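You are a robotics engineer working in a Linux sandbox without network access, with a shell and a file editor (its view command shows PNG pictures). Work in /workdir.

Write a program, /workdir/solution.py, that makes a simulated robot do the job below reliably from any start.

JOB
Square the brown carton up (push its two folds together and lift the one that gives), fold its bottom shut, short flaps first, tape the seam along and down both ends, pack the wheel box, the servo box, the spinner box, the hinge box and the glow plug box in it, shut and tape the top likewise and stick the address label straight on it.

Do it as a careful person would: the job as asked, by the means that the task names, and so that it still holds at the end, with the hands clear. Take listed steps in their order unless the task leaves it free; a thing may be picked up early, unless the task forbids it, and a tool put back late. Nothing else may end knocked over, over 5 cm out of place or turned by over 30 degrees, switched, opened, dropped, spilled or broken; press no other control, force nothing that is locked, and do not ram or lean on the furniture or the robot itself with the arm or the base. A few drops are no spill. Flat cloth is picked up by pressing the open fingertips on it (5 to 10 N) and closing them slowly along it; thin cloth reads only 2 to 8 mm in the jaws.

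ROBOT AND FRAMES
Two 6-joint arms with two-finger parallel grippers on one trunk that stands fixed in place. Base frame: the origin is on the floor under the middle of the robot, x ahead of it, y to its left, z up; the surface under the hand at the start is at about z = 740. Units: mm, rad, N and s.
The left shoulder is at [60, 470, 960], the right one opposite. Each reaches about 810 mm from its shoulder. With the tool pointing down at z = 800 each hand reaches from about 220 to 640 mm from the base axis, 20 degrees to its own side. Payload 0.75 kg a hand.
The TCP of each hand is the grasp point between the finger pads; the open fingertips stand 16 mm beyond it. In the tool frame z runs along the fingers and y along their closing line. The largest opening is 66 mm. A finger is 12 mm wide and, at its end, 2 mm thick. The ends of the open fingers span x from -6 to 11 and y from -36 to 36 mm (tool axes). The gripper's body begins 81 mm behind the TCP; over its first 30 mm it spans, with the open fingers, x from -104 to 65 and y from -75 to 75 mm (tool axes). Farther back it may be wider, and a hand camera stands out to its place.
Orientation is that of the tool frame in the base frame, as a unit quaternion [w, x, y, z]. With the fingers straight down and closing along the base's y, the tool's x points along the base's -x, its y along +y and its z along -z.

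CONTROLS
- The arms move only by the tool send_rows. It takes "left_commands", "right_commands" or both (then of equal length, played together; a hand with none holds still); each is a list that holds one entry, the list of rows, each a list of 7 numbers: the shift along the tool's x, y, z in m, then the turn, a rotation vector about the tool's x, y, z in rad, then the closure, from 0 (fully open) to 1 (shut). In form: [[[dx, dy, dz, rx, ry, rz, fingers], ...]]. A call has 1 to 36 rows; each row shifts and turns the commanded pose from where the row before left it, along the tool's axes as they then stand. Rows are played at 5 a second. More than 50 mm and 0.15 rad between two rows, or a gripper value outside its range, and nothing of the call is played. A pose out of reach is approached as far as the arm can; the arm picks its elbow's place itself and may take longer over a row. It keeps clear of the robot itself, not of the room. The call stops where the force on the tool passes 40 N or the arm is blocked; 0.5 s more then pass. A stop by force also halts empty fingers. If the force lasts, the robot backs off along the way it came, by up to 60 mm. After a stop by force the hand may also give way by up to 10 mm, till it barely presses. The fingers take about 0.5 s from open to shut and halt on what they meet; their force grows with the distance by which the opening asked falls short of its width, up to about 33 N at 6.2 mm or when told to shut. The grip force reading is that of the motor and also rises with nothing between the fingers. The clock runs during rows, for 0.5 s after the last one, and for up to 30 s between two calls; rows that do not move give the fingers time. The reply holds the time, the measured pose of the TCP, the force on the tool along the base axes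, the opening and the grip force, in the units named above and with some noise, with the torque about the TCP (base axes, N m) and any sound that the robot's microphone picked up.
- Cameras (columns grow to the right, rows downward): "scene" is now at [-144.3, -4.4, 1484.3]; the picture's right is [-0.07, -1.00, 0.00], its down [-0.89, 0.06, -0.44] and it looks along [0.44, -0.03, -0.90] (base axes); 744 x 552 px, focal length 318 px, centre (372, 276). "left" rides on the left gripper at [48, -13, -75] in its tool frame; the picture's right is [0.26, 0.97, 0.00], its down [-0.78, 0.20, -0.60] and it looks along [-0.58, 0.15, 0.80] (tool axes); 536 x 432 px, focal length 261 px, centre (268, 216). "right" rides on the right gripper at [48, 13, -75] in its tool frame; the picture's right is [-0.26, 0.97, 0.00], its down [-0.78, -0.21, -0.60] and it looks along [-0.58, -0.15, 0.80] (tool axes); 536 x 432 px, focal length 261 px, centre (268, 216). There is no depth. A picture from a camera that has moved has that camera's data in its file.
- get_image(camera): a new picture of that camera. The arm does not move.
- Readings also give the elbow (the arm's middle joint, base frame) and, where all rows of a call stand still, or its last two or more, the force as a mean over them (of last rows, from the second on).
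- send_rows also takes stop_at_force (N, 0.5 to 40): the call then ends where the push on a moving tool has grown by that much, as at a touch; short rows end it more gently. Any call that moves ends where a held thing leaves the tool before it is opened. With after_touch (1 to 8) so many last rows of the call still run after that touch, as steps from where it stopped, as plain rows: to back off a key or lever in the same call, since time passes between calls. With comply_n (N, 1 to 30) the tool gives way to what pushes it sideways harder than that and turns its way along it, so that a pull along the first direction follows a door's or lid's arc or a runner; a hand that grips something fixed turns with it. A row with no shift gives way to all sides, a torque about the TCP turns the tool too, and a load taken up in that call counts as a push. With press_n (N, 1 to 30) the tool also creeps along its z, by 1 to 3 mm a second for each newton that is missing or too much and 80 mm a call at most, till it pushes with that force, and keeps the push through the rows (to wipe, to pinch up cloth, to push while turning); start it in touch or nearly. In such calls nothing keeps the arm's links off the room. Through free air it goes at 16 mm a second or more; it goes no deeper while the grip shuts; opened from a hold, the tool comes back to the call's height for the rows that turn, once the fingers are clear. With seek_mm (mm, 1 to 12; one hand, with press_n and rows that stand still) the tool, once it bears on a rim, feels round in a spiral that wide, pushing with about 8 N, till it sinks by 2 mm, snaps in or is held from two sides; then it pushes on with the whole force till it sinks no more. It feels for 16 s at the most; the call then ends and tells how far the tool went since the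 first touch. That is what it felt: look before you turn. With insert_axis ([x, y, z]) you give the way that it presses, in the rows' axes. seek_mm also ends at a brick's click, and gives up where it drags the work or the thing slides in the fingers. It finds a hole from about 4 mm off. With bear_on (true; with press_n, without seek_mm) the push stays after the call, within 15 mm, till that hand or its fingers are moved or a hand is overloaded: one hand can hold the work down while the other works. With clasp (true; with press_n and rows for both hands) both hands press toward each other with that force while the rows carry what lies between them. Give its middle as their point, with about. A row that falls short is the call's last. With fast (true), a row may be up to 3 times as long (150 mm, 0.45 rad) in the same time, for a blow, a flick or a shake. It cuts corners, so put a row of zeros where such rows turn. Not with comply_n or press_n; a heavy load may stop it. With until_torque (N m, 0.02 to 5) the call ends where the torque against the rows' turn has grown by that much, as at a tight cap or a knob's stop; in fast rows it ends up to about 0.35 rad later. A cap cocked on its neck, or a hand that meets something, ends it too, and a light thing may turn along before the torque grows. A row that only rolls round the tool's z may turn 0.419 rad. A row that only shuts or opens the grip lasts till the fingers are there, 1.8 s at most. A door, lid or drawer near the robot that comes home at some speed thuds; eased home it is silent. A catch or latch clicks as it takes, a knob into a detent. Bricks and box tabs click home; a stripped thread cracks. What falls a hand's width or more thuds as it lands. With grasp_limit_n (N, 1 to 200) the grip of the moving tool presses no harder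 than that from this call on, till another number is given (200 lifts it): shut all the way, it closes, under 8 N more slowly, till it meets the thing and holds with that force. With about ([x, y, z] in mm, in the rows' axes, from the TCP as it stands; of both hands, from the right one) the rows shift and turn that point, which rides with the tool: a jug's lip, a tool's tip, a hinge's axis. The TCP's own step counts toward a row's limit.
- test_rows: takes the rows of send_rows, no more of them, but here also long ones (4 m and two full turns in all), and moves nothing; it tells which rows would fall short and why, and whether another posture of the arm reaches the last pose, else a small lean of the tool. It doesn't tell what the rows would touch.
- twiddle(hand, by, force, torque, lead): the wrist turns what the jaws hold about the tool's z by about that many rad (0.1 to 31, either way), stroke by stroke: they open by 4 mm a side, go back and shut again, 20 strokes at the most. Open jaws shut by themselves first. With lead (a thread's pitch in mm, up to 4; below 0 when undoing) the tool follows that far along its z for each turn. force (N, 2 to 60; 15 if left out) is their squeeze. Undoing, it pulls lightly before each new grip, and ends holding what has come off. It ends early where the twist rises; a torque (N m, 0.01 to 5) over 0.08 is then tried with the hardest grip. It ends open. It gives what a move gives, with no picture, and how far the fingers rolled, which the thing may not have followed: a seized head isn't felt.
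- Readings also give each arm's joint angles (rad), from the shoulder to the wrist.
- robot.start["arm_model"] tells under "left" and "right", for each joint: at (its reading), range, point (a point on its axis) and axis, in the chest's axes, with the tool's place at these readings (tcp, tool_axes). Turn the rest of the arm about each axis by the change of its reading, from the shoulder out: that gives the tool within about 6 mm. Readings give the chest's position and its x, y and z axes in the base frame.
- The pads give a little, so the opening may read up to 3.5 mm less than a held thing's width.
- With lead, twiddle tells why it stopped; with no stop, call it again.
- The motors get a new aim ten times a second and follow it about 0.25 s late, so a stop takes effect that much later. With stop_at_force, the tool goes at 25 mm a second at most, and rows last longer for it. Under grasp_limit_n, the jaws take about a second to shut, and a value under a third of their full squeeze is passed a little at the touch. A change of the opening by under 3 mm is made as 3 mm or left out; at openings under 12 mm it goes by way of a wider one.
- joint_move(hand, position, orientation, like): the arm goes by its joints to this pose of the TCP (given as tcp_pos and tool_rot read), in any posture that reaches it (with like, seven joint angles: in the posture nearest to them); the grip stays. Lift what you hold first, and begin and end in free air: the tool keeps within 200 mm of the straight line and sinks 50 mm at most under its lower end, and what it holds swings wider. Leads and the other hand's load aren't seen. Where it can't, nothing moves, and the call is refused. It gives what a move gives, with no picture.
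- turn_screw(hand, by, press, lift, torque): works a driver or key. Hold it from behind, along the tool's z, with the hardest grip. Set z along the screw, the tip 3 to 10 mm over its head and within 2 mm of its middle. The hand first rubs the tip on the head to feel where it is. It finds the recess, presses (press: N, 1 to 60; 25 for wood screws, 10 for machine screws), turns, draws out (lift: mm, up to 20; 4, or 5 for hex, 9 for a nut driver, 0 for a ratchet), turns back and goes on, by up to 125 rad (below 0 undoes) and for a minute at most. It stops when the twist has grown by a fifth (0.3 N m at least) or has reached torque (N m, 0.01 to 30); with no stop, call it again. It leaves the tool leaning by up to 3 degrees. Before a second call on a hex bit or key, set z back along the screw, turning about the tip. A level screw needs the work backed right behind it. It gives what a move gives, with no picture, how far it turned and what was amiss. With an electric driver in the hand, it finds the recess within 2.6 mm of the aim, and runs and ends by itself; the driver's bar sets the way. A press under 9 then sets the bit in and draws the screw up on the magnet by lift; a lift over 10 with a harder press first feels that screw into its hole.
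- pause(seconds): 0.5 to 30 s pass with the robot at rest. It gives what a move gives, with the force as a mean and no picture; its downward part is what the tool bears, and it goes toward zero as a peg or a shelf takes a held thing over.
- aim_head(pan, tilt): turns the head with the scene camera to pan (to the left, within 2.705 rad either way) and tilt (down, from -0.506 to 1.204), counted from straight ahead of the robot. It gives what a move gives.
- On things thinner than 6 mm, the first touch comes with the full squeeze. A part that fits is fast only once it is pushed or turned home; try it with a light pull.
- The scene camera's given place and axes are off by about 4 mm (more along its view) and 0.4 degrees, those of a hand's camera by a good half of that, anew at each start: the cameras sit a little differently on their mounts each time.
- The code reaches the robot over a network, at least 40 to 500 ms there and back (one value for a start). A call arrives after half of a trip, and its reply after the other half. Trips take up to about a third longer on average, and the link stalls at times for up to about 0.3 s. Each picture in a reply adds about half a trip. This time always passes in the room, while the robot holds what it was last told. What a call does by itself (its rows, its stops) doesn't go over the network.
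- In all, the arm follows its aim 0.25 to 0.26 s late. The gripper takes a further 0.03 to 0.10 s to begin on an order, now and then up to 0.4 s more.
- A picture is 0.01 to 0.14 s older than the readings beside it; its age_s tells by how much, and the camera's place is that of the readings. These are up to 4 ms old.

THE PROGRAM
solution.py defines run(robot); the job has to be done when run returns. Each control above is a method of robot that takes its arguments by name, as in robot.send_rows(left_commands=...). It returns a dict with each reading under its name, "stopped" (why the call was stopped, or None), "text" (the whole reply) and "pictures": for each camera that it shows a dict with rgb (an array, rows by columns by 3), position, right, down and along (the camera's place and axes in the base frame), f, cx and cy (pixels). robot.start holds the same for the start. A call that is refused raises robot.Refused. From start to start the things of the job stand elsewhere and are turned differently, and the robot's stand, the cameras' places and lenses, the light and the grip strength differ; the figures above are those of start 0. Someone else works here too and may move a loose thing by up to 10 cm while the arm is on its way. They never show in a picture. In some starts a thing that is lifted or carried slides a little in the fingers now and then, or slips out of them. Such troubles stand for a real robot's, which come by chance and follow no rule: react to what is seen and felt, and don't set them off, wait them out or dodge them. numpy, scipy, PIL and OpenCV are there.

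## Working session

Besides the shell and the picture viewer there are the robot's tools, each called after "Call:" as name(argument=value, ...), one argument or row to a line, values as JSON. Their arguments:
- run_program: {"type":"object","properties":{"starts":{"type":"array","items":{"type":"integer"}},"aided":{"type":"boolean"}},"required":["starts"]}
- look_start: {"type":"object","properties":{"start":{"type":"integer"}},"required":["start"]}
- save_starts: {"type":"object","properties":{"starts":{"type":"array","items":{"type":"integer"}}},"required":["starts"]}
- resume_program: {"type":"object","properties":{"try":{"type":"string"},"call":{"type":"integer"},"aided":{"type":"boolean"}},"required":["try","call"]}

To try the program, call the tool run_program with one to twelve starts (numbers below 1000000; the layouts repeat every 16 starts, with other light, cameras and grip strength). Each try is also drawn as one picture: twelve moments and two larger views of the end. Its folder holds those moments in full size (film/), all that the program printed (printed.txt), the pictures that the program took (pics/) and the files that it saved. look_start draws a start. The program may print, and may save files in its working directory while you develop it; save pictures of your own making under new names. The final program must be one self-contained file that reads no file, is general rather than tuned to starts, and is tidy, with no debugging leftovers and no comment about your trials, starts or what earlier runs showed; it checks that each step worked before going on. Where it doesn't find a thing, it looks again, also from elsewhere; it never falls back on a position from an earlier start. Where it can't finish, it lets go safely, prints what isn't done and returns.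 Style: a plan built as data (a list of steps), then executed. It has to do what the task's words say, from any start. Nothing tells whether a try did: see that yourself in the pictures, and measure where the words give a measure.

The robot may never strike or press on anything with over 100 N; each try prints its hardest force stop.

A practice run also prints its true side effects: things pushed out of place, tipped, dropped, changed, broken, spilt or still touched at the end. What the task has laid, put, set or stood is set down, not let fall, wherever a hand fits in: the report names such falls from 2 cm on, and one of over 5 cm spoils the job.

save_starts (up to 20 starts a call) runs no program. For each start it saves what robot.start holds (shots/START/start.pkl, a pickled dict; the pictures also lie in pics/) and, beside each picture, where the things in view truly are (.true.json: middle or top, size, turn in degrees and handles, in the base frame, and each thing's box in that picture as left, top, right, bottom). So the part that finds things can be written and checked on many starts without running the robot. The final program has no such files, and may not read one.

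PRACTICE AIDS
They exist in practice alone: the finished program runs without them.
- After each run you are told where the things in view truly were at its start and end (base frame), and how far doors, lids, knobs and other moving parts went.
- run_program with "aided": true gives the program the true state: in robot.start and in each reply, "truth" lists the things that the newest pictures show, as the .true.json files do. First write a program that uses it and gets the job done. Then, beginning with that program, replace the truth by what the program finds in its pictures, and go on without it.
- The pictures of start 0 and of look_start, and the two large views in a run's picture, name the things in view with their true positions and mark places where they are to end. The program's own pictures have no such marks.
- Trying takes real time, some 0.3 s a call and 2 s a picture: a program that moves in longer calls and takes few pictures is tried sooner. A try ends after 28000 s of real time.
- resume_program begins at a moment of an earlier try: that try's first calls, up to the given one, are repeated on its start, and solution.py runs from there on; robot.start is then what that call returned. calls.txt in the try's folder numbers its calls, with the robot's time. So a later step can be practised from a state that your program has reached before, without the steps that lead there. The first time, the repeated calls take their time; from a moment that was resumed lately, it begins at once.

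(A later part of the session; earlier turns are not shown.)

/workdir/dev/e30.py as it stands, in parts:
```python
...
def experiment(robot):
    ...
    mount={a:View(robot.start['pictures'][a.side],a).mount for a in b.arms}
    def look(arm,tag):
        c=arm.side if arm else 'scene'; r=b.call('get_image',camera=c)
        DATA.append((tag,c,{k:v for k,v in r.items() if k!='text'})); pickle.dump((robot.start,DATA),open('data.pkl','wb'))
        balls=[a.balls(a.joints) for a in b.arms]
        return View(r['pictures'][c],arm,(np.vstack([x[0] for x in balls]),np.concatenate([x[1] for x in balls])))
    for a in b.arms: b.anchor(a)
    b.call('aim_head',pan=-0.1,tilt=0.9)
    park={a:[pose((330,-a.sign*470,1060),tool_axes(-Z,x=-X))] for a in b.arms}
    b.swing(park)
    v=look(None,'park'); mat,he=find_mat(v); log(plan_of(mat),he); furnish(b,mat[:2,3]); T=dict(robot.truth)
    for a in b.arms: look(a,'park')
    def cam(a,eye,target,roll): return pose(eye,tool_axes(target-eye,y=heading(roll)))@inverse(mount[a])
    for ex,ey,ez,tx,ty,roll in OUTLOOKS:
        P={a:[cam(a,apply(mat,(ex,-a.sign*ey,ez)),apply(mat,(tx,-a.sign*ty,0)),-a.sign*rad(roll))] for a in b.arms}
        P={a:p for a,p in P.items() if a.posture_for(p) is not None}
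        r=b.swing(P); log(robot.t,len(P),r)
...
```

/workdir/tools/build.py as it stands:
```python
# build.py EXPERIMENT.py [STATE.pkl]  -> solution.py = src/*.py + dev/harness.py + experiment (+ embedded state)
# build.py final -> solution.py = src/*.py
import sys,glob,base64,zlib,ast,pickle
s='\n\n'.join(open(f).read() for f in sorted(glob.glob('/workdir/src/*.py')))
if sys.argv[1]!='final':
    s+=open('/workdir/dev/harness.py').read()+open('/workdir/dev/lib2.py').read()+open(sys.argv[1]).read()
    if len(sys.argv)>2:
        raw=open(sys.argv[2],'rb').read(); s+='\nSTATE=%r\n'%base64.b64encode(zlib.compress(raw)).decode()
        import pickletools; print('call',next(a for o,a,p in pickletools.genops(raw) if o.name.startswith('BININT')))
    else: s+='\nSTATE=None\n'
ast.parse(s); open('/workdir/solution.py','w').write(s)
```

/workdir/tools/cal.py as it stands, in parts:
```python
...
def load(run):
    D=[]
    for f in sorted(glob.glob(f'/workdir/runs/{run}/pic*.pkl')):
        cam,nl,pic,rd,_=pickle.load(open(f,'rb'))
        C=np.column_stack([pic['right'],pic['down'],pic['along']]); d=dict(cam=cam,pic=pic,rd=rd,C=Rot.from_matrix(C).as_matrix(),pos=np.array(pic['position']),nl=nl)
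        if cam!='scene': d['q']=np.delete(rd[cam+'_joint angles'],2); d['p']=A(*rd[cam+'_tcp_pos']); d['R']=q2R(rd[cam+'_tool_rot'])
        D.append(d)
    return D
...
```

```bash
cd /workdir; cat runs/057_start0/out.txt runs/057_start3/out.txt | cut -c1-400; ls runs/057_start0 runs/057_start0/pics | head -40 | tr '\n' ' '; python3 - <<'E'
import pickle,cv2,numpy as np
S,D=pickle.load(open('runs/057_start0/data.pkl','rb'))
ims=[]
for tag,c,r in D:
    im=r['pictures'][c]['rgb'][:,:,::-1]
    if c=='scene': im=im[100:400,120:744]
    im=cv2.resize(im,(300,240),interpolation=cv2.INTER_AREA).copy(); cv2.putText(im,tag+' '+c,(3,14),0,.5,(0,255,255)); ims.append(im)
while len(ims)%7: ims.append(ims[0]*0)
cv2.imwrite('v/a.png',np.vstack([np.hstack(ims[i:i+7]) for i in range(0,len(ims),7)]))
E
```

```text
[ 369.5 -181.4    0. ] [ 0.1  0.7  9.2 -0.  -0.   0. ]
13.5 2 None
16.9 2 None
21.5 2 None
24.9 2 None
29.8 2 None
32.7 2 None
36.1 2 None
40.2 2 None
{'name': 'blue tape gun', 'centre': [399.0, -647.0, 769.0], 'size': [307.0, 125.0, 58.0], 'yaw': 13.0, 'tilt': 0, 'foot_top_z': [740.0, 798.0], 'handles': [[312.0, -686.0, 769.0]]}
{'name': 'address label', 'centre': [481.0, -459.0, 815.0], 'size': [76.0, 114.0, 0.0], 'yaw': -98.0, 'tilt': 0, 'foot_top_z': [814.0, 816.0]}
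40.2 None
45.9 None
   TEXT 38 ["right hand out of reach, approached as far as the arm can: row 11 (row 11: the arm would meet the robot's body; short by 6.0 mm and 0.07 rad)"]
50.1 right hand out of reach, approached as far as the arm can
54.7 None
58.9 None
[466.1 -39.5   0. ] [ 0.  -0.3 -1.3 -0.  -0.   0. ]
11.1 2 None
12.9 2 None
16.2 2 None
18.4 2 None
22.0 2 None
23.9 2 None
25.8 2 None
29.1 2 None
{'name': 'blue tape gun', 'centre': [504.0, -468.0, 769.0], 'size': [307.0, 125.0, 58.0], 'yaw': 5.0, 'tilt': 0, 'foot_top_z': [740.0, 798.0], 'handles': [[412.0, -493.0, 769.0]]}
{'name': 'address label', 'centre': [605.0, -325.0, 815.0], 'size': [76.0, 114.0, 0.0], 'yaw': -90.0, 'tilt': 0, 'foot_top_z': [814.0, 816.0]}
29.1 None
33.0 None
36.8 None
40.4 None
42.5 None
runs/057_start0: calls.txt data.pkl film film.png out.txt pics printed.txt solution.py  runs/057_start0/pics: 000_left.json 000_left.png 000_right.json 000_right.png 000_scene.json 000_scene.png 006_scene.json 006_scene.png 007_left.json 007_left.png 008_right.json 008_right.png 011_left.json 011_left.png 012_right.json 012_right.png 014_left.json 014_left.png 015_right.json 015_right.png 018_left.json 018_left.png 019_right.json 019_right.png 021_left.json 021_left.png 022_right.json 022_right.png 025_left.json 
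```

View /workdir/v/a.png

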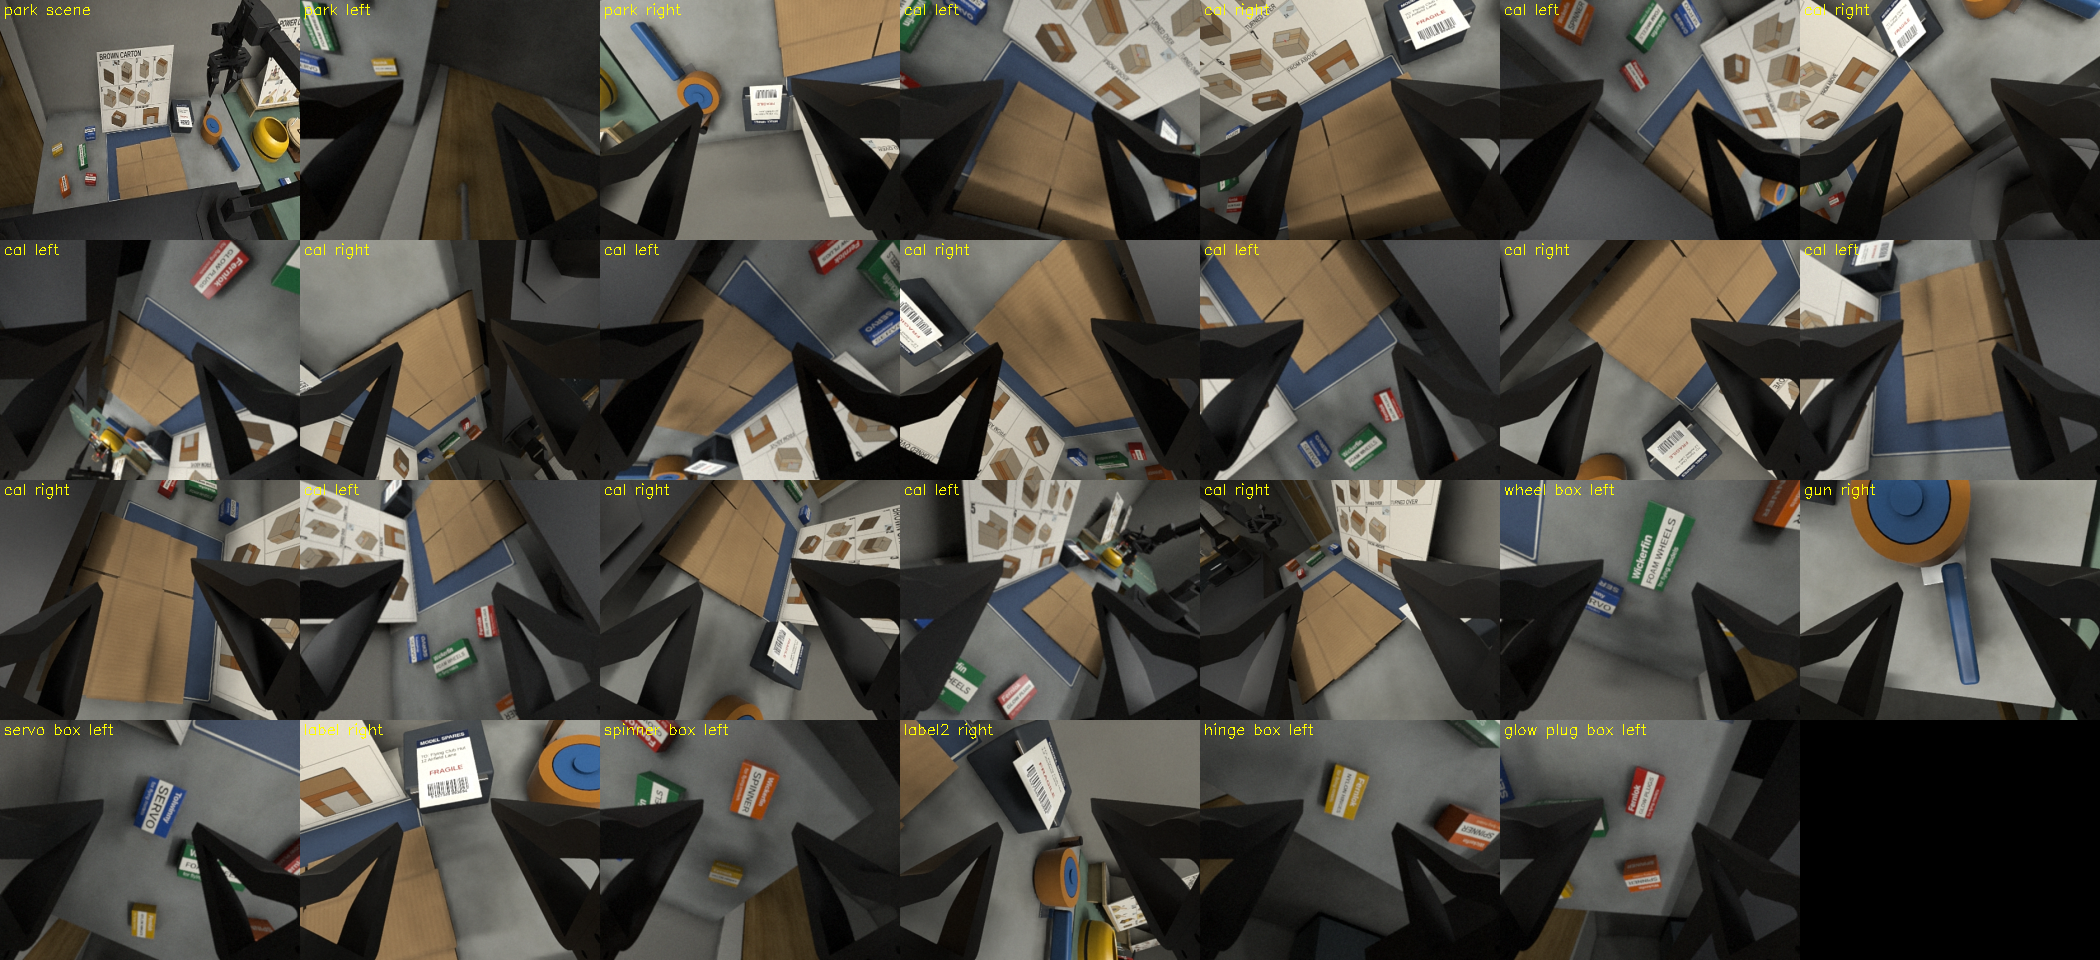

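```bash
cd /workdir && sed -i 's/-a.sign\*470,1060/-a.sign*420,1080/' dev/e30.py && python3 tools/build.py dev/e30.py
```

```text
(no output)
```

Call:
run_program(
  starts=[1,2,4,5,6,8,9,10,12,14,15],
  aided=true,
)

```text
start 1: the program ran to its end; ended at 56 s after 44 calls; force stops 0; side effects: none; picture: runs/058_start1/film.png
truly, at the start (base frame, mm): brown carton middle [390.0, -51.0, 742.0], turned -84.0 degrees; wheel box middle [320.0, 283.0, 753.0], turned -15.0 degrees; brown carton inside top [345.0, -56.0, 818.0], turned -84.0 degrees; servo box middle [311.0, 160.0, 755.0], turned -8.0 degrees; spinner box middle [396.0, 377.0, 760.0], turned -131.0 degrees; hinge box middle [572.0, 258.0, 750.0], turned -97.0 degrees; glow plug box middle [588.0, 356.0, 751.0], turned 1.0 degrees; address label middle [580.0, -358.0, 815.0], turned -95.0 degrees; brown carton left bottom flap middle [301.0, -25.0, 748.0], turned to 0.0 degrees (shut 90.0, open 0.0); brown carton front bottom flap middle [301.0, -61.0, 742.0], turned to 0.0 degrees (shut 90.0, open 0.0); brown carton left wall middle [386.0, -16.0, 748.0], turned to 2.0 degrees (shut 90.0, open 0.0); brown carton back bottom flap middle [318.0, -210.0, 751.0], turned to 0.0 degrees (shut 90.0, open 0.0); brown carton back wall middle [406.0, -200.0, 751.0], turned to 178.0 degrees (shut 90.0, open 0.0); brown carton left top flap middle [470.0, -7.0, 748.0], turned to 0.0 degrees (shut 90.0, open 0.0); brown carton front top flap middle [478.0, -41.0, 742.0], turned to 0.0 degrees (shut 90.0, open 0.0); carton leaflet middle [627.0, -65.0, 885.0], turned -90.0 degrees
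truly, at the end (base frame, mm): wheel box middle [320.0, 283.0, 753.0], turned -15.0 degrees; brown carton inside top [345.0, -56.0, 818.0], turned -84.0 degrees; servo box middle [311.0, 160.0, 755.0], turned -8.0 degrees; spinner box middle [396.0, 377.0, 760.0], turned -131.0 degrees; hinge box middle [572.0, 258.0, 750.0], turned -97.0 degrees; glow plug box middle [588.0, 356.0, 751.0], turned 1.0 degrees; address label middle [580.0, -358.0, 815.0], turned -95.0 degrees; label feeder middle [606.0, -360.0, 777.0], turned -95.0 degrees; brown carton back wall middle [406.0, -200.0, 751.0], turned to 178.0 degrees (shut 90.0, open 0.0); brown carton back top flap middle [494.0, -190.0, 751.0], turned to 0.0 degrees (shut 90.0, open 0.0); blue tape gun middle [463.0, -544.0, 769.0], turned 11.0 degrees; brown carton back bottom flap middle [318.0, -210.0, 751.0], turned to 0.0 degrees (shut 90.0, open 0.0); brown carton front top flap middle [478.0, -41.0, 742.0], turned to 0.0 degrees (shut 90.0, open 0.0); carton leaflet middle [627.0, -65.0, 885.0], turned -90.0 degrees; brown carton front bottom flap middle [301.0, -61.0, 742.0], turned to 0.0 degrees (shut 90.0, open 0.0); brown carton left wall middle [386.0, -16.0, 748.0], turned to 2.0 degrees (shut 90.0, open 0.0)
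truly, parts that move: brown carton left bottom flap turns from 90 (shut) to 0 (open) degrees: 0 at the start, 0 to 0 on the way, 0 at the end; brown carton front bottom flap turns from 90 (shut) to 0 (open) degrees: 0 at the start, 0 to 0 on the way, 0 at the end; brown carton left wall turns from 90 (shut) to 0 (open) degrees: 2 at the start, 2 to 2 on the way, 2 at the end; brown carton back bottom flap turns from 90 (shut) to 0 (open) degrees: 0 at the start, 0 to 0 on the way, 0 at the end; brown carton back wall turns from 90 (shut) to 0 (open) degrees: 178 at the start, 178 to 178 on the way, 178 at the end; brown carton left top flap turns from 90 (shut) to 0 (open) degrees: 0 at the start, 0 to 0 on the way, 0 at the end; brown carton front top flap turns from 90 (shut) to 0 (open) degrees: 0 at the start, 0 to 0 on the way, 0 at the end; brown carton back top flap turns from 90 (shut) to 0 (open) degrees: 0 at the start, 0 to 0 on the way, 0 at the end

start 2: the program ran to its end; ended at 53 s after 44 calls; force stops 0; side effects: none; picture: runs/058_start2/film.png
truly, at the start (base frame, mm): brown carton middle [420.0, -10.0, 742.0], turned -90.0 degrees; wheel box middle [407.0, 209.0, 753.0], turned 68.0 degrees; brown carton inside top [375.0, -10.0, 818.0], turned -90.0 degrees; servo box middle [318.0, 365.0, 755.0], turned -176.0 degrees; spinner box middle [278.0, 212.0, 760.0], turned 89.0 degrees; hinge box middle [498.0, 342.0, 750.0], turned -34.0 degrees; glow plug box middle [283.0, 283.0, 751.0], turned 179.0 degrees; address label middle [555.0, -375.0, 815.0], turned -90.0 degrees; brown carton front bottom flap middle [331.0, -10.0, 742.0], turned to 0.0 degrees (shut 90.0, open 0.0); brown carton left bottom flap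 middle [335.0, 25.0, 748.0], turned to 0.0 degrees (shut 90.0, open 0.0); brown carton back bottom flap middle [331.0, -160.0, 751.0], turned to 0.0 degrees (shut 90.0, open 0.0); brown carton left wall middle [420.0, 25.0, 748.0], turned to 2.0 degrees (shut 90.0, open 0.0); brown carton back wall middle [420.0, -160.0, 751.0], turned to 178.0 degrees (shut 90.0, open 0.0); brown carton left top flap middle [505.0, 25.0, 748.0], turned to 0.0 degrees (shut 90.0, open 0.0); brown carton front top flap middle [509.0, -10.0, 742.0], turned to 0.0 degrees (shut 90.0, open 0.0); brown carton back top flap middle [509.0, -160.0, 751.0], turned to 0.0 degrees (shut 90.0, open 0.0)
truly, at the end (base frame, mm): wheel box middle [407.0, 209.0, 753.0], turned 68.0 degrees; brown carton inside top [375.0, -10.0, 818.0], turned -90.0 degrees; servo box middle [318.0, 365.0, 755.0], turned -176.0 degrees; spinner box middle [278.0, 212.0, 760.0], turned 89.0 degrees; hinge box middle [498.0, 342.0, 750.0], turned -34.0 degrees; glow plug box middle [283.0, 283.0, 751.0], turned 179.0 degrees; address label middle [555.0, -375.0, 815.0], turned -90.0 degrees; label feeder middle [581.0, -375.0, 777.0], turned -90.0 degrees; blue tape gun middle [454.0, -518.0, 769.0], turned 5.0 degrees; brown carton back wall middle [420.0, -160.0, 751.0], turned to 178.0 degrees (shut 90.0, open 0.0); brown carton back top flap middle [509.0, -160.0, 751.0], turned to 0.0 degrees (shut 90.0, open 0.0); brown carton back bottom flap middle [331.0, -160.0, 751.0], turned to 0.0 degrees (shut 90.0, open 0.0); brown carton left bottom flap middle [335.0, 25.0, 748.0], turned to 0.0 degrees (shut 90.0, open 0.0); brown carton left wall middle [420.0, 25.0, 748.0], turned to 2.0 degrees (shut 90.0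, open 0.0); brown carton front bottom flap middle [331.0, -10.0, 742.0], turned to 0.0 degrees (shut 90.0, open 0.0); carton leaflet middle [627.0, -65.0, 885.0], turned -90.0 degrees
truly, parts that move: brown carton front bottom flap turns from 90 (shut) to 0 (open) degrees: 0 at the start, 0 to 0 on the way, 0 at the end; brown carton left bottom flap turns from 90 (shut) to 0 (open) degrees: 0 at the start, 0 to 0 on the way, 0 at the end; brown carton back bottom flap turns from 90 (shut) to 0 (open) degrees: 0 at the start, 0 to 0 on the way, 0 at the end; brown carton left wall turns from 90 (shut) to 0 (open) degrees: 2 at the start, 2 to 2 on the way, 2 at the end; brown carton back wall turns from 90 (shut) to 0 (open) degrees: 178 at the start, 178 to 178 on the way, 178 at the end; brown carton left top flap turns from 90 (shut) to 0 (open) degrees: 0 at the start, 0 to 0 on the way, 0 at the end; brown carton front top flap turns from 90 (shut) to 0 (open) degrees: 0 at the start, 0 to 0 on the way, 0 at the end; brown carton back top flap turns from 90 (shut) to 0 (open) degrees: 0 at the start, 0 to 0 on the way, 0 at the end

start 4: the program ran to its end; ended at 60 s after 44 calls; force stops 0; side effects: none; picture: runs/058_start4/film.png
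truly, at the start (base frame, mm): brown carton middle [433.0, -78.0, 742.0], turned -78.0 degrees; wheel box middle [517.0, 237.0, 753.0], turned -26.0 degrees; brown carton inside top [389.0, -87.0, 818.0], turned -78.0 degrees; servo box middle [351.0, 334.0, 755.0], turned -36.0 degrees; spinner box middle [432.0, 138.0, 760.0], turned -70.0 degrees; hinge box middle [639.0, 247.0, 750.0], turned 92.0 degrees; glow plug box middle [549.0, 136.0, 751.0], turned 101.0 degrees; address label middle [528.0, -418.0, 815.0], turned -77.0 degrees; brown carton front bottom flap middle [346.0, -96.0, 742.0], turned to 0.0 degrees (shut 90.0, open 0.0); brown carton left bottom flap middle [342.0, -61.0, 748.0], turned to 0.0 degrees (shut 90.0, open 0.0); brown carton back bottom flap middle [376.0, -243.0, 751.0], turned to 0.0 degrees (shut 90.0, open 0.0); brown carton left wall middle [426.0, -43.0, 748.0], turned to 2.0 degrees (shut 90.0, open 0.0); brown carton back wall middle [463.0, -225.0, 751.0], turned to 178.0 degrees (shut 90.0, open 0.0); brown carton left top flap middle [509.0, -26.0, 748.0], turned to 0.0 degrees (shut 90.0, open 0.0); brown carton front top flap middle [520.0, -60.0, 742.0], turned to 0.0 degrees (shut 90.0, open 0.0); brown carton back top flap middle [550.0, -207.0, 751.0], turned to 0.0 degrees (shut 90.0, open 0.0)
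truly, at the end (base frame, mm): wheel box middle [517.0, 237.0, 753.0], turned -26.0 degrees; brown carton inside top [389.0, -87.0, 818.0], turned -78.0 degrees; servo box middle [351.0, 334.0, 755.0], turned -36.0 degrees; spinner box middle [432.0, 138.0, 760.0], turned -70.0 degrees; hinge box middle [639.0, 247.0, 750.0], turned 92.0 degrees; glow plug box middle [549.0, 136.0, 751.0], turned 101.0 degrees; address label middle [528.0, -418.0, 815.0], turned -77.0 degrees; label feeder middle [553.0, -412.0, 777.0], turned -77.0 degrees; brown carton right bottom flap middle [387.0, -276.0, 744.0], turned to -0.0 degrees (shut 90.0, open 0.0); brown carton left top flap middle [509.0, -26.0, 748.0], turned to 0.0 degrees (shut 90.0, open 0.0); brown carton right wall middle [470.0, -259.0, 744.0], turned to 2.0 degrees (shut 90.0, open 0.0); brown carton back bottom flap middle [376.0, -243.0, 751.0], turned to 0.0 degrees (shut 90.0, open 0.0); brown carton front top flap middle [520.0, -60.0, 742.0], turned to 0.0 degrees (shut 90.0, open 0.0); brown carton left wall middle [426.0, -43.0, 748.0], turned to 2.0 degrees (shut 90.0, open 0.0); brown carton back wall middle [463.0, -225.0, 751.0], turned to 178.0 degrees (shut 90.0, open 0.0); blue tape gun middle [562.0, -589.0, 769.0], turned 6.0 degrees
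truly, parts that move: brown carton front bottom flap turns from 90 (shut) to 0 (open) degrees: 0 at the start, 0 to 0 on the way, 0 at the end; brown carton left bottom flap turns from 90 (shut) to 0 (open) degrees: 0 at the start, 0 to 0 on the way, 0 at the end; brown carton back bottom flap turns from 90 (shut) to 0 (open) degrees: 0 at the start, 0 to 0 on the way, 0 at the end; brown carton left wall turns from 90 (shut) to 0 (open) degrees: 2 at the start, 2 to 2 on the way, 2 at the end; brown carton back wall turns from 90 (shut) to 0 (open) degrees: 178 at the start, 178 to 178 on the way, 178 at the end; brown carton left top flap turns from 90 (shut) to 0 (open) degrees: 0 at the start, 0 to 0 on the way, 0 at the end; brown carton front top flap turns from 90 (shut) to 0 (open) degrees: 0 at the start, 0 to 0 on the way, 0 at the end; brown carton back top flap turns from 90 (shut) to 0 (open) degrees: 0 at the start, 0 to 0 on the way, 0 at the end

start 5: the program ran to its end; ended at 7 s after 5 calls; force stops 0; side effects: none; picture: runs/058_start5/film.png
truly, at the start (base frame, mm): brown carton middle [363.0, -101.0, 742.0], turned -84.0 degrees; wheel box middle [461.0, 102.0, 753.0], turned -90.0 degrees; brown carton inside top [318.0, -105.0, 818.0], turned -84.0 degrees; servo box middle [334.0, 187.0, 755.0], turned 63.0 degrees; spinner box middle [586.0, 213.0, 760.0], turned 110.0 degrees; hinge box middle [451.0, 233.0, 750.0], turned 142.0 degrees; glow plug box middle [338.0, 284.0, 751.0], turned 51.0 degrees; address label middle [497.0, -424.0, 815.0], turned -90.0 degrees; brown carton left wall middle [359.0, -66.0, 748.0], turned to 2.0 degrees (shut 90.0, open 0.0); brown carton left bottom flap middle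 [275.0, -75.0, 748.0], turned to 0.0 degrees (shut 90.0, open 0.0); brown carton front bottom flap middle [274.0, -110.0, 742.0], turned to 0.0 degrees (shut 90.0, open 0.0); brown carton back wall middle [378.0, -250.0, 751.0], turned to 178.0 degrees (shut 90.0, open 0.0); brown carton back bottom flap middle [290.0, -259.0, 751.0], turned to 0.0 degrees (shut 90.0, open 0.0); brown carton left top flap middle [444.0, -57.0, 748.0], turned to 0.0 degrees (shut 90.0, open 0.0); brown carton front top flap middle [451.0, -91.0, 742.0], turned to 0.0 degrees (shut 90.0, open 0.0); brown carton back top flap middle [467.0, -240.0, 751.0], turned to 0.0 degrees (shut 90.0, open 0.0)
truly, at the end (base frame, mm): brown carton middle [363.0, -101.0, 742.0], turned -84.0 degrees; wheel box middle [461.0, 102.0, 753.0], turned -90.0 degrees; brown carton inside top [318.0, -105.0, 818.0], turned -84.0 degrees; servo box middle [334.0, 187.0, 755.0], turned 63.0 degrees; spinner box middle [586.0, 213.0, 760.0], turned 110.0 degrees; hinge box middle [451.0, 233.0, 750.0], turned 142.0 degrees; glow plug box middle [338.0, 284.0, 751.0], turned 51.0 degrees; address label middle [497.0, -424.0, 815.0], turned -90.0 degrees; label feeder middle [523.0, -424.0, 777.0], turned -90.0 degrees; brown carton back bottom flap middle [290.0, -259.0, 751.0], turned to 0.0 degrees (shut 90.0, open 0.0); brown carton back wall middle [378.0, -250.0, 751.0], turned to 178.0 degrees (shut 90.0, open 0.0); blue tape gun middle [442.0, -608.0, 769.0], turned 7.0 degrees; brown carton back top flap middle [467.0, -240.0, 751.0], turned to 0.0 degrees (shut 90.0, open 0.0)
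truly, parts that move: brown carton left wall turns from 90 (shut) to 0 (open) degrees: 2 at the start, 2 to 2 on the way, 2 at the end; brown carton left bottom flap turns from 90 (shut) to 0 (open) degrees: 0 at the start, 0 to 0 on the way, 0 at the end; brown carton front bottom flap turns from 90 (shut) to 0 (open) degrees: 0 at the start, 0 to 0 on the way, 0 at the end; brown carton back wall turns from 90 (shut) to 0 (open) degrees: 178 at the start, 178 to 178 on the way, 178 at the end; brown carton back bottom flap turns from 90 (shut) to 0 (open) degrees: 0 at the start, 0 to 0 on the way, 0 at the end; brown carton left top flap turns from 90 (shut) to 0 (open) degrees: 0 at the start, 0 to 0 on the way, 0 at the end; brown carton front top flap turns from 90 (shut) to 0 (open) degrees: 0 at the start, 0 to 0 on the way, 0 at the end; brown carton back top flap turns from 90 (shut) to 0 (open) degrees: 0 at the start, 0 to 0 on the way, 0 at the end

start 6: the program ran to its end; ended at 32 s after 31 calls; force stops 0; side effects: none; picture: runs/058_start6/film.png
truly, at the start (base frame, mm): brown carton middle [406.0, -128.0, 742.0], turned -71.0 degrees; wheel box middle [417.0, 308.0, 753.0], turned -128.0 degrees; brown carton inside top [364.0, -143.0, 818.0], turned -71.0 degrees; servo box middle [466.0, 154.0, 755.0], turned -146.0 degrees; spinner box middle [543.0, 48.0, 760.0], turned -139.0 degrees; hinge box middle [659.0, 112.0, 750.0], turned 92.0 degrees; glow plug box middle [433.0, 55.0, 751.0], turned 72.0 degrees; address label middle [645.0, -468.0, 815.0], turned -93.0 degrees; brown carton back wall middle [455.0, -269.0, 751.0], turned to 178.0 degrees (shut 90.0, open 0.0); brown carton back bottom flap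 middle [372.0, -299.0, 751.0], turned to 0.0 degrees (shut 90.0, open 0.0); brown carton back top flap middle [539.0, -240.0, 751.0], turned to 0.0 degrees (shut 90.0, open 0.0); carton leaflet middle [677.0, -165.0, 885.0], turned -90.0 degrees; brown carton left top flap middle [475.0, -67.0, 748.0], turned to 0.0 degrees (shut 90.0, open 0.0); brown carton left wall middle [394.0, -95.0, 748.0], turned to 2.0 degrees (shut 90.0, open 0.0); brown carton front bottom flap middle [322.0, -157.0, 742.0], turned to 0.0 degrees (shut 90.0, open 0.0); brown carton front top flap middle [490.0, -99.0, 742.0], turned to 0.0 degrees (shut 90.0, open 0.0)
truly, at the end (base frame, mm): brown carton middle [406.0, -128.0, 742.0], turned -71.0 degrees; wheel box middle [417.0, 308.0, 753.0], turned -128.0 degrees; brown carton inside top [364.0, -143.0, 818.0], turned -71.0 degrees; servo box middle [466.0, 154.0, 755.0], turned -146.0 degrees; spinner box middle [543.0, 48.0, 760.0], turned -139.0 degrees; hinge box middle [659.0, 112.0, 750.0], turned 92.0 degrees; glow plug box middle [433.0, 55.0, 751.0], turned 72.0 degrees; address label middle [645.0, -468.0, 815.0], turned -93.0 degrees; blue tape gun middle [542.0, -646.0, 769.0], turned -10.0 degrees; brown carton right bottom flap middle [387.0, -331.0, 744.0], turned to -0.0 degrees (shut 90.0, open 0.0); brown carton left top flap middle [475.0, -67.0, 748.0], turned to 0.0 degrees (shut 90.0, open 0.0); brown carton right wall middle [467.0, -303.0, 744.0], turned to 2.0 degrees (shut 90.0, open 0.0); label feeder middle [671.0, -469.0, 777.0], turned -93.0 degrees; brown carton back bottom flap middle [372.0, -299.0, 751.0], turned to 0.0 degrees (shut 90.0, open 0.0); brown carton back wall middle [455.0, -269.0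, 751.0], turned to 178.0 degrees (shut 90.0, open 0.0); brown carton left wall middle [394.0, -95.0, 748.0], turned to 2.0 degrees (shut 90.0, open 0.0)
truly, parts that move: brown carton back wall turns from 90 (shut) to 0 (open) degrees: 178 at the start, 178 to 178 on the way, 178 at the end; brown carton back bottom flap turns from 90 (shut) to 0 (open) degrees: 0 at the start, 0 to 0 on the way, 0 at the end; brown carton back top flap turns from 90 (shut) to 0 (open) degrees: 0 at the start, 0 to 0 on the way, 0 at the end; brown carton left top flap turns from 90 (shut) to 0 (open) degrees: 0 at the start, 0 to 0 on the way, 0 at the end; brown carton left wall turns from 90 (shut) to 0 (open) degrees: 2 at the start, 2 to 2 on the way, 2 at the end; brown carton front bottom flap turns from 90 (shut) to 0 (open) degrees: 0 at the start, 0 to 0 on the way, 0 at the end; brown carton front top flap turns from 90 (shut) to 0 (open) degrees: 0 at the start, 0 to 0 on the way, 0 at the end; brown carton left bottom flap turns from 90 (shut) to 0 (open) degrees: 0 at the start, 0 to 0 on the way, 0 at the end

start 8: the program ran to its end; ended at 49 s after 44 calls; force stops 0; side effects: none; picture: runs/058_start8/film.png
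truly, at the start (base frame, mm): brown carton middle [355.0, 26.0, 742.0], turned -74.0 degrees; wheel box middle [488.0, 238.0, 753.0], turned -33.0 degrees; brown carton inside top [312.0, 13.0, 818.0], turned -74.0 degrees; servo box middle [343.0, 236.0, 755.0], turned 139.0 degrees; spinner box middle [595.0, 265.0, 760.0], turned 92.0 degrees; hinge box middle [504.0, 377.0, 750.0], turned 44.0 degrees; glow plug box middle [312.0, 368.0, 751.0], turned 53.0 degrees; address label middle [477.0, -310.0, 815.0], turned -92.0 degrees; brown carton back wall middle [397.0, -118.0, 751.0], turned to 178.0 degrees (shut 90.0, open 0.0); brown carton back bottom flap middle [311.0, -143.0, 751.0], turned to 0.0 degrees (shut 90.0, open 0.0); brown carton front bottom flap middle [269.0, 1.0, 742.0], turned to 0.0 degrees (shut 90.0, open 0.0); brown carton back top flap middle [482.0, -93.0, 751.0], turned to 0.0 degrees (shut 90.0, open 0.0); brown carton left wall middle [345.0, 59.0, 748.0], turned to 2.0 degrees (shut 90.0, open 0.0); brown carton left bottom flap middle [263.0, 36.0, 748.0], turned to 0.0 degrees (shut 90.0, open 0.0); brown carton left top flap middle [426.0, 83.0, 748.0], turned to 0.0 degrees (shut 90.0, open 0.0); brown carton front top flap middle [440.0, 51.0, 742.0], turned to 0.0 degrees (shut 90.0, open 0.0)
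truly, at the end (base frame, mm): brown carton middle [355.0, 26.0, 742.0], turned -74.0 degrees; wheel box middle [488.0, 238.0, 753.0], turned -33.0 degrees; brown carton inside top [312.0, 13.0, 818.0], turned -74.0 degrees; servo box middle [343.0, 236.0, 755.0], turned 139.0 degrees; spinner box middle [595.0, 265.0, 760.0], turned 92.0 degrees; hinge box middle [504.0, 377.0, 750.0], turned 44.0 degrees; glow plug box middle [312.0, 368.0, 751.0], turned 53.0 degrees; address label middle [477.0, -310.0, 815.0], turned -92.0 degrees; label feeder middle [503.0, -310.0, 777.0], turned -92.0 degrees; brown carton back bottom flap middle [311.0, -143.0, 751.0], turned to 0.0 degrees (shut 90.0, open 0.0); brown carton back wall middle [397.0, -118.0, 751.0], turned to 178.0 degrees (shut 90.0, open 0.0); blue tape gun middle [504.0, -502.0, 769.0], turned 8.0 degrees; brown carton back top flap middle [482.0, -93.0, 751.0], turned to 0.0 degrees (shut 90.0, open 0.0); brown carton left top flap middle [426.0, 83.0, 748.0], turned to 0.0 degrees (shut 90.0, open 0.0); brown carton left wall middle [345.0, 59.0, 748.0], turned to 2.0 degrees (shut 90.0, open 0.0); brown carton front bottom flap middle [269.0, 1.0, 742.0], turned to 0.0 degrees (shut 90.0, open 0.0)
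truly, parts that move: brown carton back wall turns from 90 (shut) to 0 (open) degrees: 178 at the start, 178 to 178 on the way, 178 at the end; brown carton back bottom flap turns from 90 (shut) to 0 (open) degrees: 0 at the start, 0 to 0 on the way, 0 at the end; brown carton front bottom flap turns from 90 (shut) to 0 (open) degrees: 0 at the start, 0 to 0 on the way, 0 at the end; brown carton back top flap turns from 90 (shut) to 0 (open) degrees: 0 at the start, 0 to 0 on the way, 0 at the end; brown carton left wall turns from 90 (shut) to 0 (open) degrees: 2 at the start, 2 to 2 on the way, 2 at the end; brown carton left bottom flap turns from 90 (shut) to 0 (open) degrees: 0 at the start, 0 to 0 on the way, 0 at the end; brown carton left top flap turns from 90 (shut) to 0 (open) degrees: 0 at the start, 0 to 0 on the way, 0 at the end; brown carton front top flap turns from 90 (shut) to 0 (open) degrees: 0 at the start, 0 to 0 on the way, 0 at the end

start 9: the program ran to its end; ended at 52 s after 44 calls; force stops 0; side effects: none; picture: runs/058_start9/film.png
truly, at the start (base frame, mm): brown carton middle [376.0, 44.0, 742.0], turned -91.0 degrees; wheel box middle [358.0, 232.0, 753.0], turned -45.0 degrees; brown carton inside top [331.0, 45.0, 818.0], turned -91.0 degrees; servo box middle [308.0, 387.0, 755.0], turned 1.0 degrees; spinner box middle [459.0, 314.0, 760.0], turned 55.0 degrees; hinge box middle [395.0, 455.0, 750.0], turned 179.0 degrees; glow plug box middle [613.0, 402.0, 751.0], turned 18.0 degrees; address label middle [553.0, -310.0, 815.0], turned -89.0 degrees; brown carton back bottom flap middle [284.0, -104.0, 751.0], turned to 0.0 degrees (shut 90.0, open 0.0); brown carton front bottom flap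 middle [287.0, 46.0, 742.0], turned to 0.0 degrees (shut 90.0, open 0.0); brown carton left bottom flap middle [292.0, 81.0, 748.0], turned to 0.0 degrees (shut 90.0, open 0.0); brown carton back wall middle [373.0, -106.0, 751.0], turned to 178.0 degrees (shut 90.0, open 0.0); brown carton left wall middle [376.0, 79.0, 748.0], turned to 2.0 degrees (shut 90.0, open 0.0); brown carton back top flap middle [461.0, -108.0, 751.0], turned to 0.0 degrees (shut 90.0, open 0.0); brown carton front top flap middle [465.0, 42.0, 742.0], turned to 0.0 degrees (shut 90.0, open 0.0); brown carton left top flap middle [461.0, 77.0, 748.0], turned to 0.0 degrees (shut 90.0, open 0.0)
truly, at the end (base frame, mm): wheel box middle [358.0, 232.0, 753.0], turned -45.0 degrees; brown carton inside top [331.0, 45.0, 818.0], turned -91.0 degrees; servo box middle [308.0, 387.0, 755.0], turned 1.0 degrees; spinner box middle [459.0, 314.0, 760.0], turned 55.0 degrees; hinge box middle [395.0, 455.0, 750.0], turned 179.0 degrees; glow plug box middle [613.0, 402.0, 751.0], turned 18.0 degrees; address label middle [553.0, -310.0, 815.0], turned -89.0 degrees; label feeder middle [579.0, -309.0, 777.0], turned -89.0 degrees; blue tape gun middle [471.0, -507.0, 769.0], turned 14.0 degrees; brown carton back top flap middle [461.0, -108.0, 751.0], turned to 0.0 degrees (shut 90.0, open 0.0); brown carton back wall middle [373.0, -106.0, 751.0], turned to 178.0 degrees (shut 90.0, open 0.0); brown carton back bottom flap middle [284.0, -104.0, 751.0], turned to 0.0 degrees (shut 90.0, open 0.0); carton leaflet middle [627.0, -15.0, 885.0], turned -90.0 degrees; brown carton left top flap middle [461.0, 77.0, 748.0], turned to 0.0 degrees (shut 90.0, open 0.0); brown carton front bottom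 flap middle [287.0, 46.0, 742.0], turned to 0.0 degrees (shut 90.0, open 0.0); brown carton left wall middle [376.0, 79.0, 748.0], turned to 2.0 degrees (shut 90.0, open 0.0)
truly, parts that move: brown carton back bottom flap turns from 90 (shut) to 0 (open) degrees: 0 at the start, 0 to 0 on the way, 0 at the end; brown carton front bottom flap turns from 90 (shut) to 0 (open) degrees: 0 at the start, 0 to 0 on the way, 0 at the end; brown carton left bottom flap turns from 90 (shut) to 0 (open) degrees: 0 at the start, 0 to 0 on the way, 0 at the end; brown carton back wall turns from 90 (shut) to 0 (open) degrees: 178 at the start, 178 to 178 on the way, 178 at the end; brown carton left wall turns from 90 (shut) to 0 (open) degrees: 2 at the start, 2 to 2 on the way, 2 at the end; brown carton back top flap turns from 90 (shut) to 0 (open) degrees: 0 at the start, 0 to 0 on the way, 0 at the end; brown carton front top flap turns from 90 (shut) to 0 (open) degrees: 0 at the start, 0 to 0 on the way, 0 at the end; brown carton left top flap turns from 90 (shut) to 0 (open) degrees: 0 at the start, 0 to 0 on the way, 0 at the end

start 10: the program ran to its end; ended at 68 s after 44 calls; force stops 0; side effects: none; picture: runs/058_start10/film.png
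truly, at the start (base frame, mm): brown carton middle [516.0, -38.0, 742.0], turned -87.0 degrees; wheel box middle [396.0, 140.0, 753.0], turned 118.0 degrees; brown carton inside top [472.0, -41.0, 818.0], turned -87.0 degrees; servo box middle [444.0, 253.0, 755.0], turned -134.0 degrees; spinner box middle [536.0, 239.0, 760.0], turned 52.0 degrees; hinge box middle [637.0, 283.0, 750.0], turned 144.0 degrees; glow plug box middle [529.0, 126.0, 751.0], turned 36.0 degrees; address label middle [607.0, -408.0, 815.0], turned -101.0 degrees; brown carton back bottom flap middle [436.0, -193.0, 751.0], turned to 0.0 degrees (shut 90.0, open 0.0); brown carton front bottom flap middle [427.0, -44.0, 742.0], turned to 0.0 degrees (shut 90.0, open 0.0); brown carton left bottom flap middle [429.0, -8.0, 748.0], turned to 0.0 degrees (shut 90.0, open 0.0); brown carton back wall middle [525.0, -188.0, 751.0], turned to 178.0 degrees (shut 90.0, open 0.0); brown carton left wall middle [514.0, -3.0, 748.0], turned to 2.0 degrees (shut 90.0, open 0.0); brown carton back top flap middle [614.0, -183.0, 751.0], turned to 0.0 degrees (shut 90.0, open 0.0); brown carton front top flap middle [605.0, -33.0, 742.0], turned to 0.0 degrees (shut 90.0, open 0.0); brown carton left top flap middle [599.0, 2.0, 748.0], turned to 0.0 degrees (shut 90.0, open 0.0)
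truly, at the end (base frame, mm): brown carton middle [516.0, -38.0, 742.0], turned -87.0 degrees; wheel box middle [396.0, 140.0, 753.0], turned 118.0 degrees; brown carton inside top [472.0, -41.0, 818.0], turned -87.0 degrees; servo box middle [444.0, 253.0, 755.0], turned -134.0 degrees; spinner box middle [536.0, 239.0, 760.0], turned 52.0 degrees; hinge box middle [637.0, 283.0, 750.0], turned 144.0 degrees; glow plug box middle [529.0, 126.0, 751.0], turned 36.0 degrees; address label middle [607.0, -408.0, 815.0], turned -101.0 degrees; brown carton left wall middle [514.0, -3.0, 748.0], turned to 2.0 degrees (shut 90.0, open 0.0); label feeder middle [633.0, -413.0, 777.0], turned -101.0 degrees; brown carton left top flap middle [599.0, 2.0, 748.0], turned to 0.0 degrees (shut 90.0, open 0.0); brown carton back bottom flap middle [436.0, -193.0, 751.0], turned to 0.0 degrees (shut 90.0, open 0.0); brown carton back wall middle [525.0, -188.0, 751.0], turned to 178.0 degrees (shut 90.0, open 0.0); brown carton left bottom flap middle [429.0, -8.0, 748.0], turned to 0.0 degrees (shut 90.0, open 0.0); brown carton front top flap middle [605.0, -33.0, 742.0], turned to 0.0 degrees (shut 90.0, open 0.0); brown carton front bottom flap middle [427.0, -44.0, 742.0], turned to 0.0 degrees (shut 90.0, open 0.0)
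truly, parts that move: brown carton back bottom flap turns from 90 (shut) to 0 (open) degrees: 0 at the start, 0 to 0 on the way, 0 at the end; brown carton front bottom flap turns from 90 (shut) to 0 (open) degrees: 0 at the start, 0 to 0 on the way, 0 at the end; brown carton left bottom flap turns from 90 (shut) to 0 (open) degrees: 0 at the start, 0 to 0 on the way, 0 at the end; brown carton back wall turns from 90 (shut) to 0 (open) degrees: 178 at the start, 178 to 178 on the way, 178 at the end; brown carton left wall turns from 90 (shut) to 0 (open) degrees: 2 at the start, 2 to 2 on the way, 2 at the end; brown carton back top flap turns from 90 (shut) to 0 (open) degrees: 0 at the start, 0 to 0 on the way, 0 at the end; brown carton front top flap turns from 90 (shut) to 0 (open) degrees: 0 at the start, 0 to 0 on the way, 0 at the end; brown carton left top flap turns from 90 (shut) to 0 (open) degrees: 0 at the start, 0 to 0 on the way, 0 at the end

start 12: the program ran to its end; ended at 48 s after 44 calls; force stops 0; side effects: none; picture: runs/058_start12/film.png
truly, at the start (base frame, mm): brown carton middle [473.0, 3.0, 742.0], turned -93.0 degrees; wheel box middle [507.0, 196.0, 753.0], turned -73.0 degrees; brown carton inside top [428.0, 5.0, 818.0], turned -93.0 degrees; servo box middle [511.0, 380.0, 755.0], turned 103.0 degrees; spinner box middle [401.0, 241.0, 760.0], turned -103.0 degrees; hinge box middle [705.0, 275.0, 750.0], turned -126.0 degrees; glow plug box middle [503.0, 285.0, 751.0], turned -10.0 degrees; address label middle [671.0, -352.0, 815.0], turned -91.0 degrees; brown carton back bottom flap middle [375.0, -141.0, 751.0], turned to 0.0 degrees (shut 90.0, open 0.0); brown carton back wall middle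 [463.0, -147.0, 751.0], turned to 178.0 degrees (shut 90.0, open 0.0); brown carton front bottom flap middle [384.0, 8.0, 742.0], turned to 0.0 degrees (shut 90.0, open 0.0); brown carton left bottom flap middle [390.0, 43.0, 748.0], turned to 0.0 degrees (shut 90.0, open 0.0); brown carton left wall middle [475.0, 38.0, 748.0], turned to 2.0 degrees (shut 90.0, open 0.0); brown carton back top flap middle [552.0, -152.0, 751.0], turned to 0.0 degrees (shut 90.0, open 0.0); brown carton front top flap middle [561.0, -3.0, 742.0], turned to 0.0 degrees (shut 90.0, open 0.0); brown carton left top flap middle [559.0, 33.0, 748.0], turned to 0.0 degrees (shut 90.0, open 0.0)
truly, at the end (base frame, mm): brown carton middle [473.0, 3.0, 742.0], turned -93.0 degrees; wheel box middle [507.0, 196.0, 753.0], turned -73.0 degrees; brown carton inside top [428.0, 5.0, 818.0], turned -93.0 degrees; servo box middle [511.0, 380.0, 755.0], turned 103.0 degrees; spinner box middle [401.0, 241.0, 760.0], turned -103.0 degrees; hinge box middle [705.0, 275.0, 750.0], turned -126.0 degrees; glow plug box middle [503.0, 285.0, 751.0], turned -10.0 degrees; address label middle [671.0, -352.0, 815.0], turned -91.0 degrees; label feeder middle [697.0, -352.0, 777.0], turned -91.0 degrees; blue tape gun middle [560.0, -510.0, 769.0], turned 0.0 degrees; brown carton back top flap middle [552.0, -152.0, 751.0], turned to 0.0 degrees (shut 90.0, open 0.0); brown carton back wall middle [463.0, -147.0, 751.0], turned to 178.0 degrees (shut 90.0, open 0.0); brown carton left wall middle [475.0, 38.0, 748.0], turned to 2.0 degrees (shut 90.0, open 0.0); brown carton left top flap middle [559.0, 33.0, 748.0], turned to 0.0 degrees (shut 90.0, open 0.0); brown carton back bottom flap middle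 [375.0, -141.0, 751.0], turned to 0.0 degrees (shut 90.0, open 0.0); brown carton left bottom flap middle [390.0, 43.0, 748.0], turned to 0.0 degrees (shut 90.0, open 0.0)
truly, parts that move: brown carton back bottom flap turns from 90 (shut) to 0 (open) degrees: 0 at the start, 0 to 0 on the way, 0 at the end; brown carton back wall turns from 90 (shut) to 0 (open) degrees: 178 at the start, 178 to 178 on the way, 178 at the end; brown carton front bottom flap turns from 90 (shut) to 0 (open) degrees: 0 at the start, 0 to 0 on the way, 0 at the end; brown carton left bottom flap turns from 90 (shut) to 0 (open) degrees: 0 at the start, 0 to 0 on the way, 0 at the end; brown carton left wall turns from 90 (shut) to 0 (open) degrees: 2 at the start, 2 to 2 on the way, 2 at the end; brown carton back top flap turns from 90 (shut) to 0 (open) degrees: 0 at the start, 0 to 0 on the way, 0 at the end; brown carton front top flap turns from 90 (shut) to 0 (open) degrees: 0 at the start, 0 to 0 on the way, 0 at the end; brown carton left top flap turns from 90 (shut) to 0 (open) degrees: 0 at the start, 0 to 0 on the way, 0 at the end

start 14: the program ran to its end; ended at 59 s after 44 calls; force stops 0; side effects: none; picture: runs/058_start14/film.png
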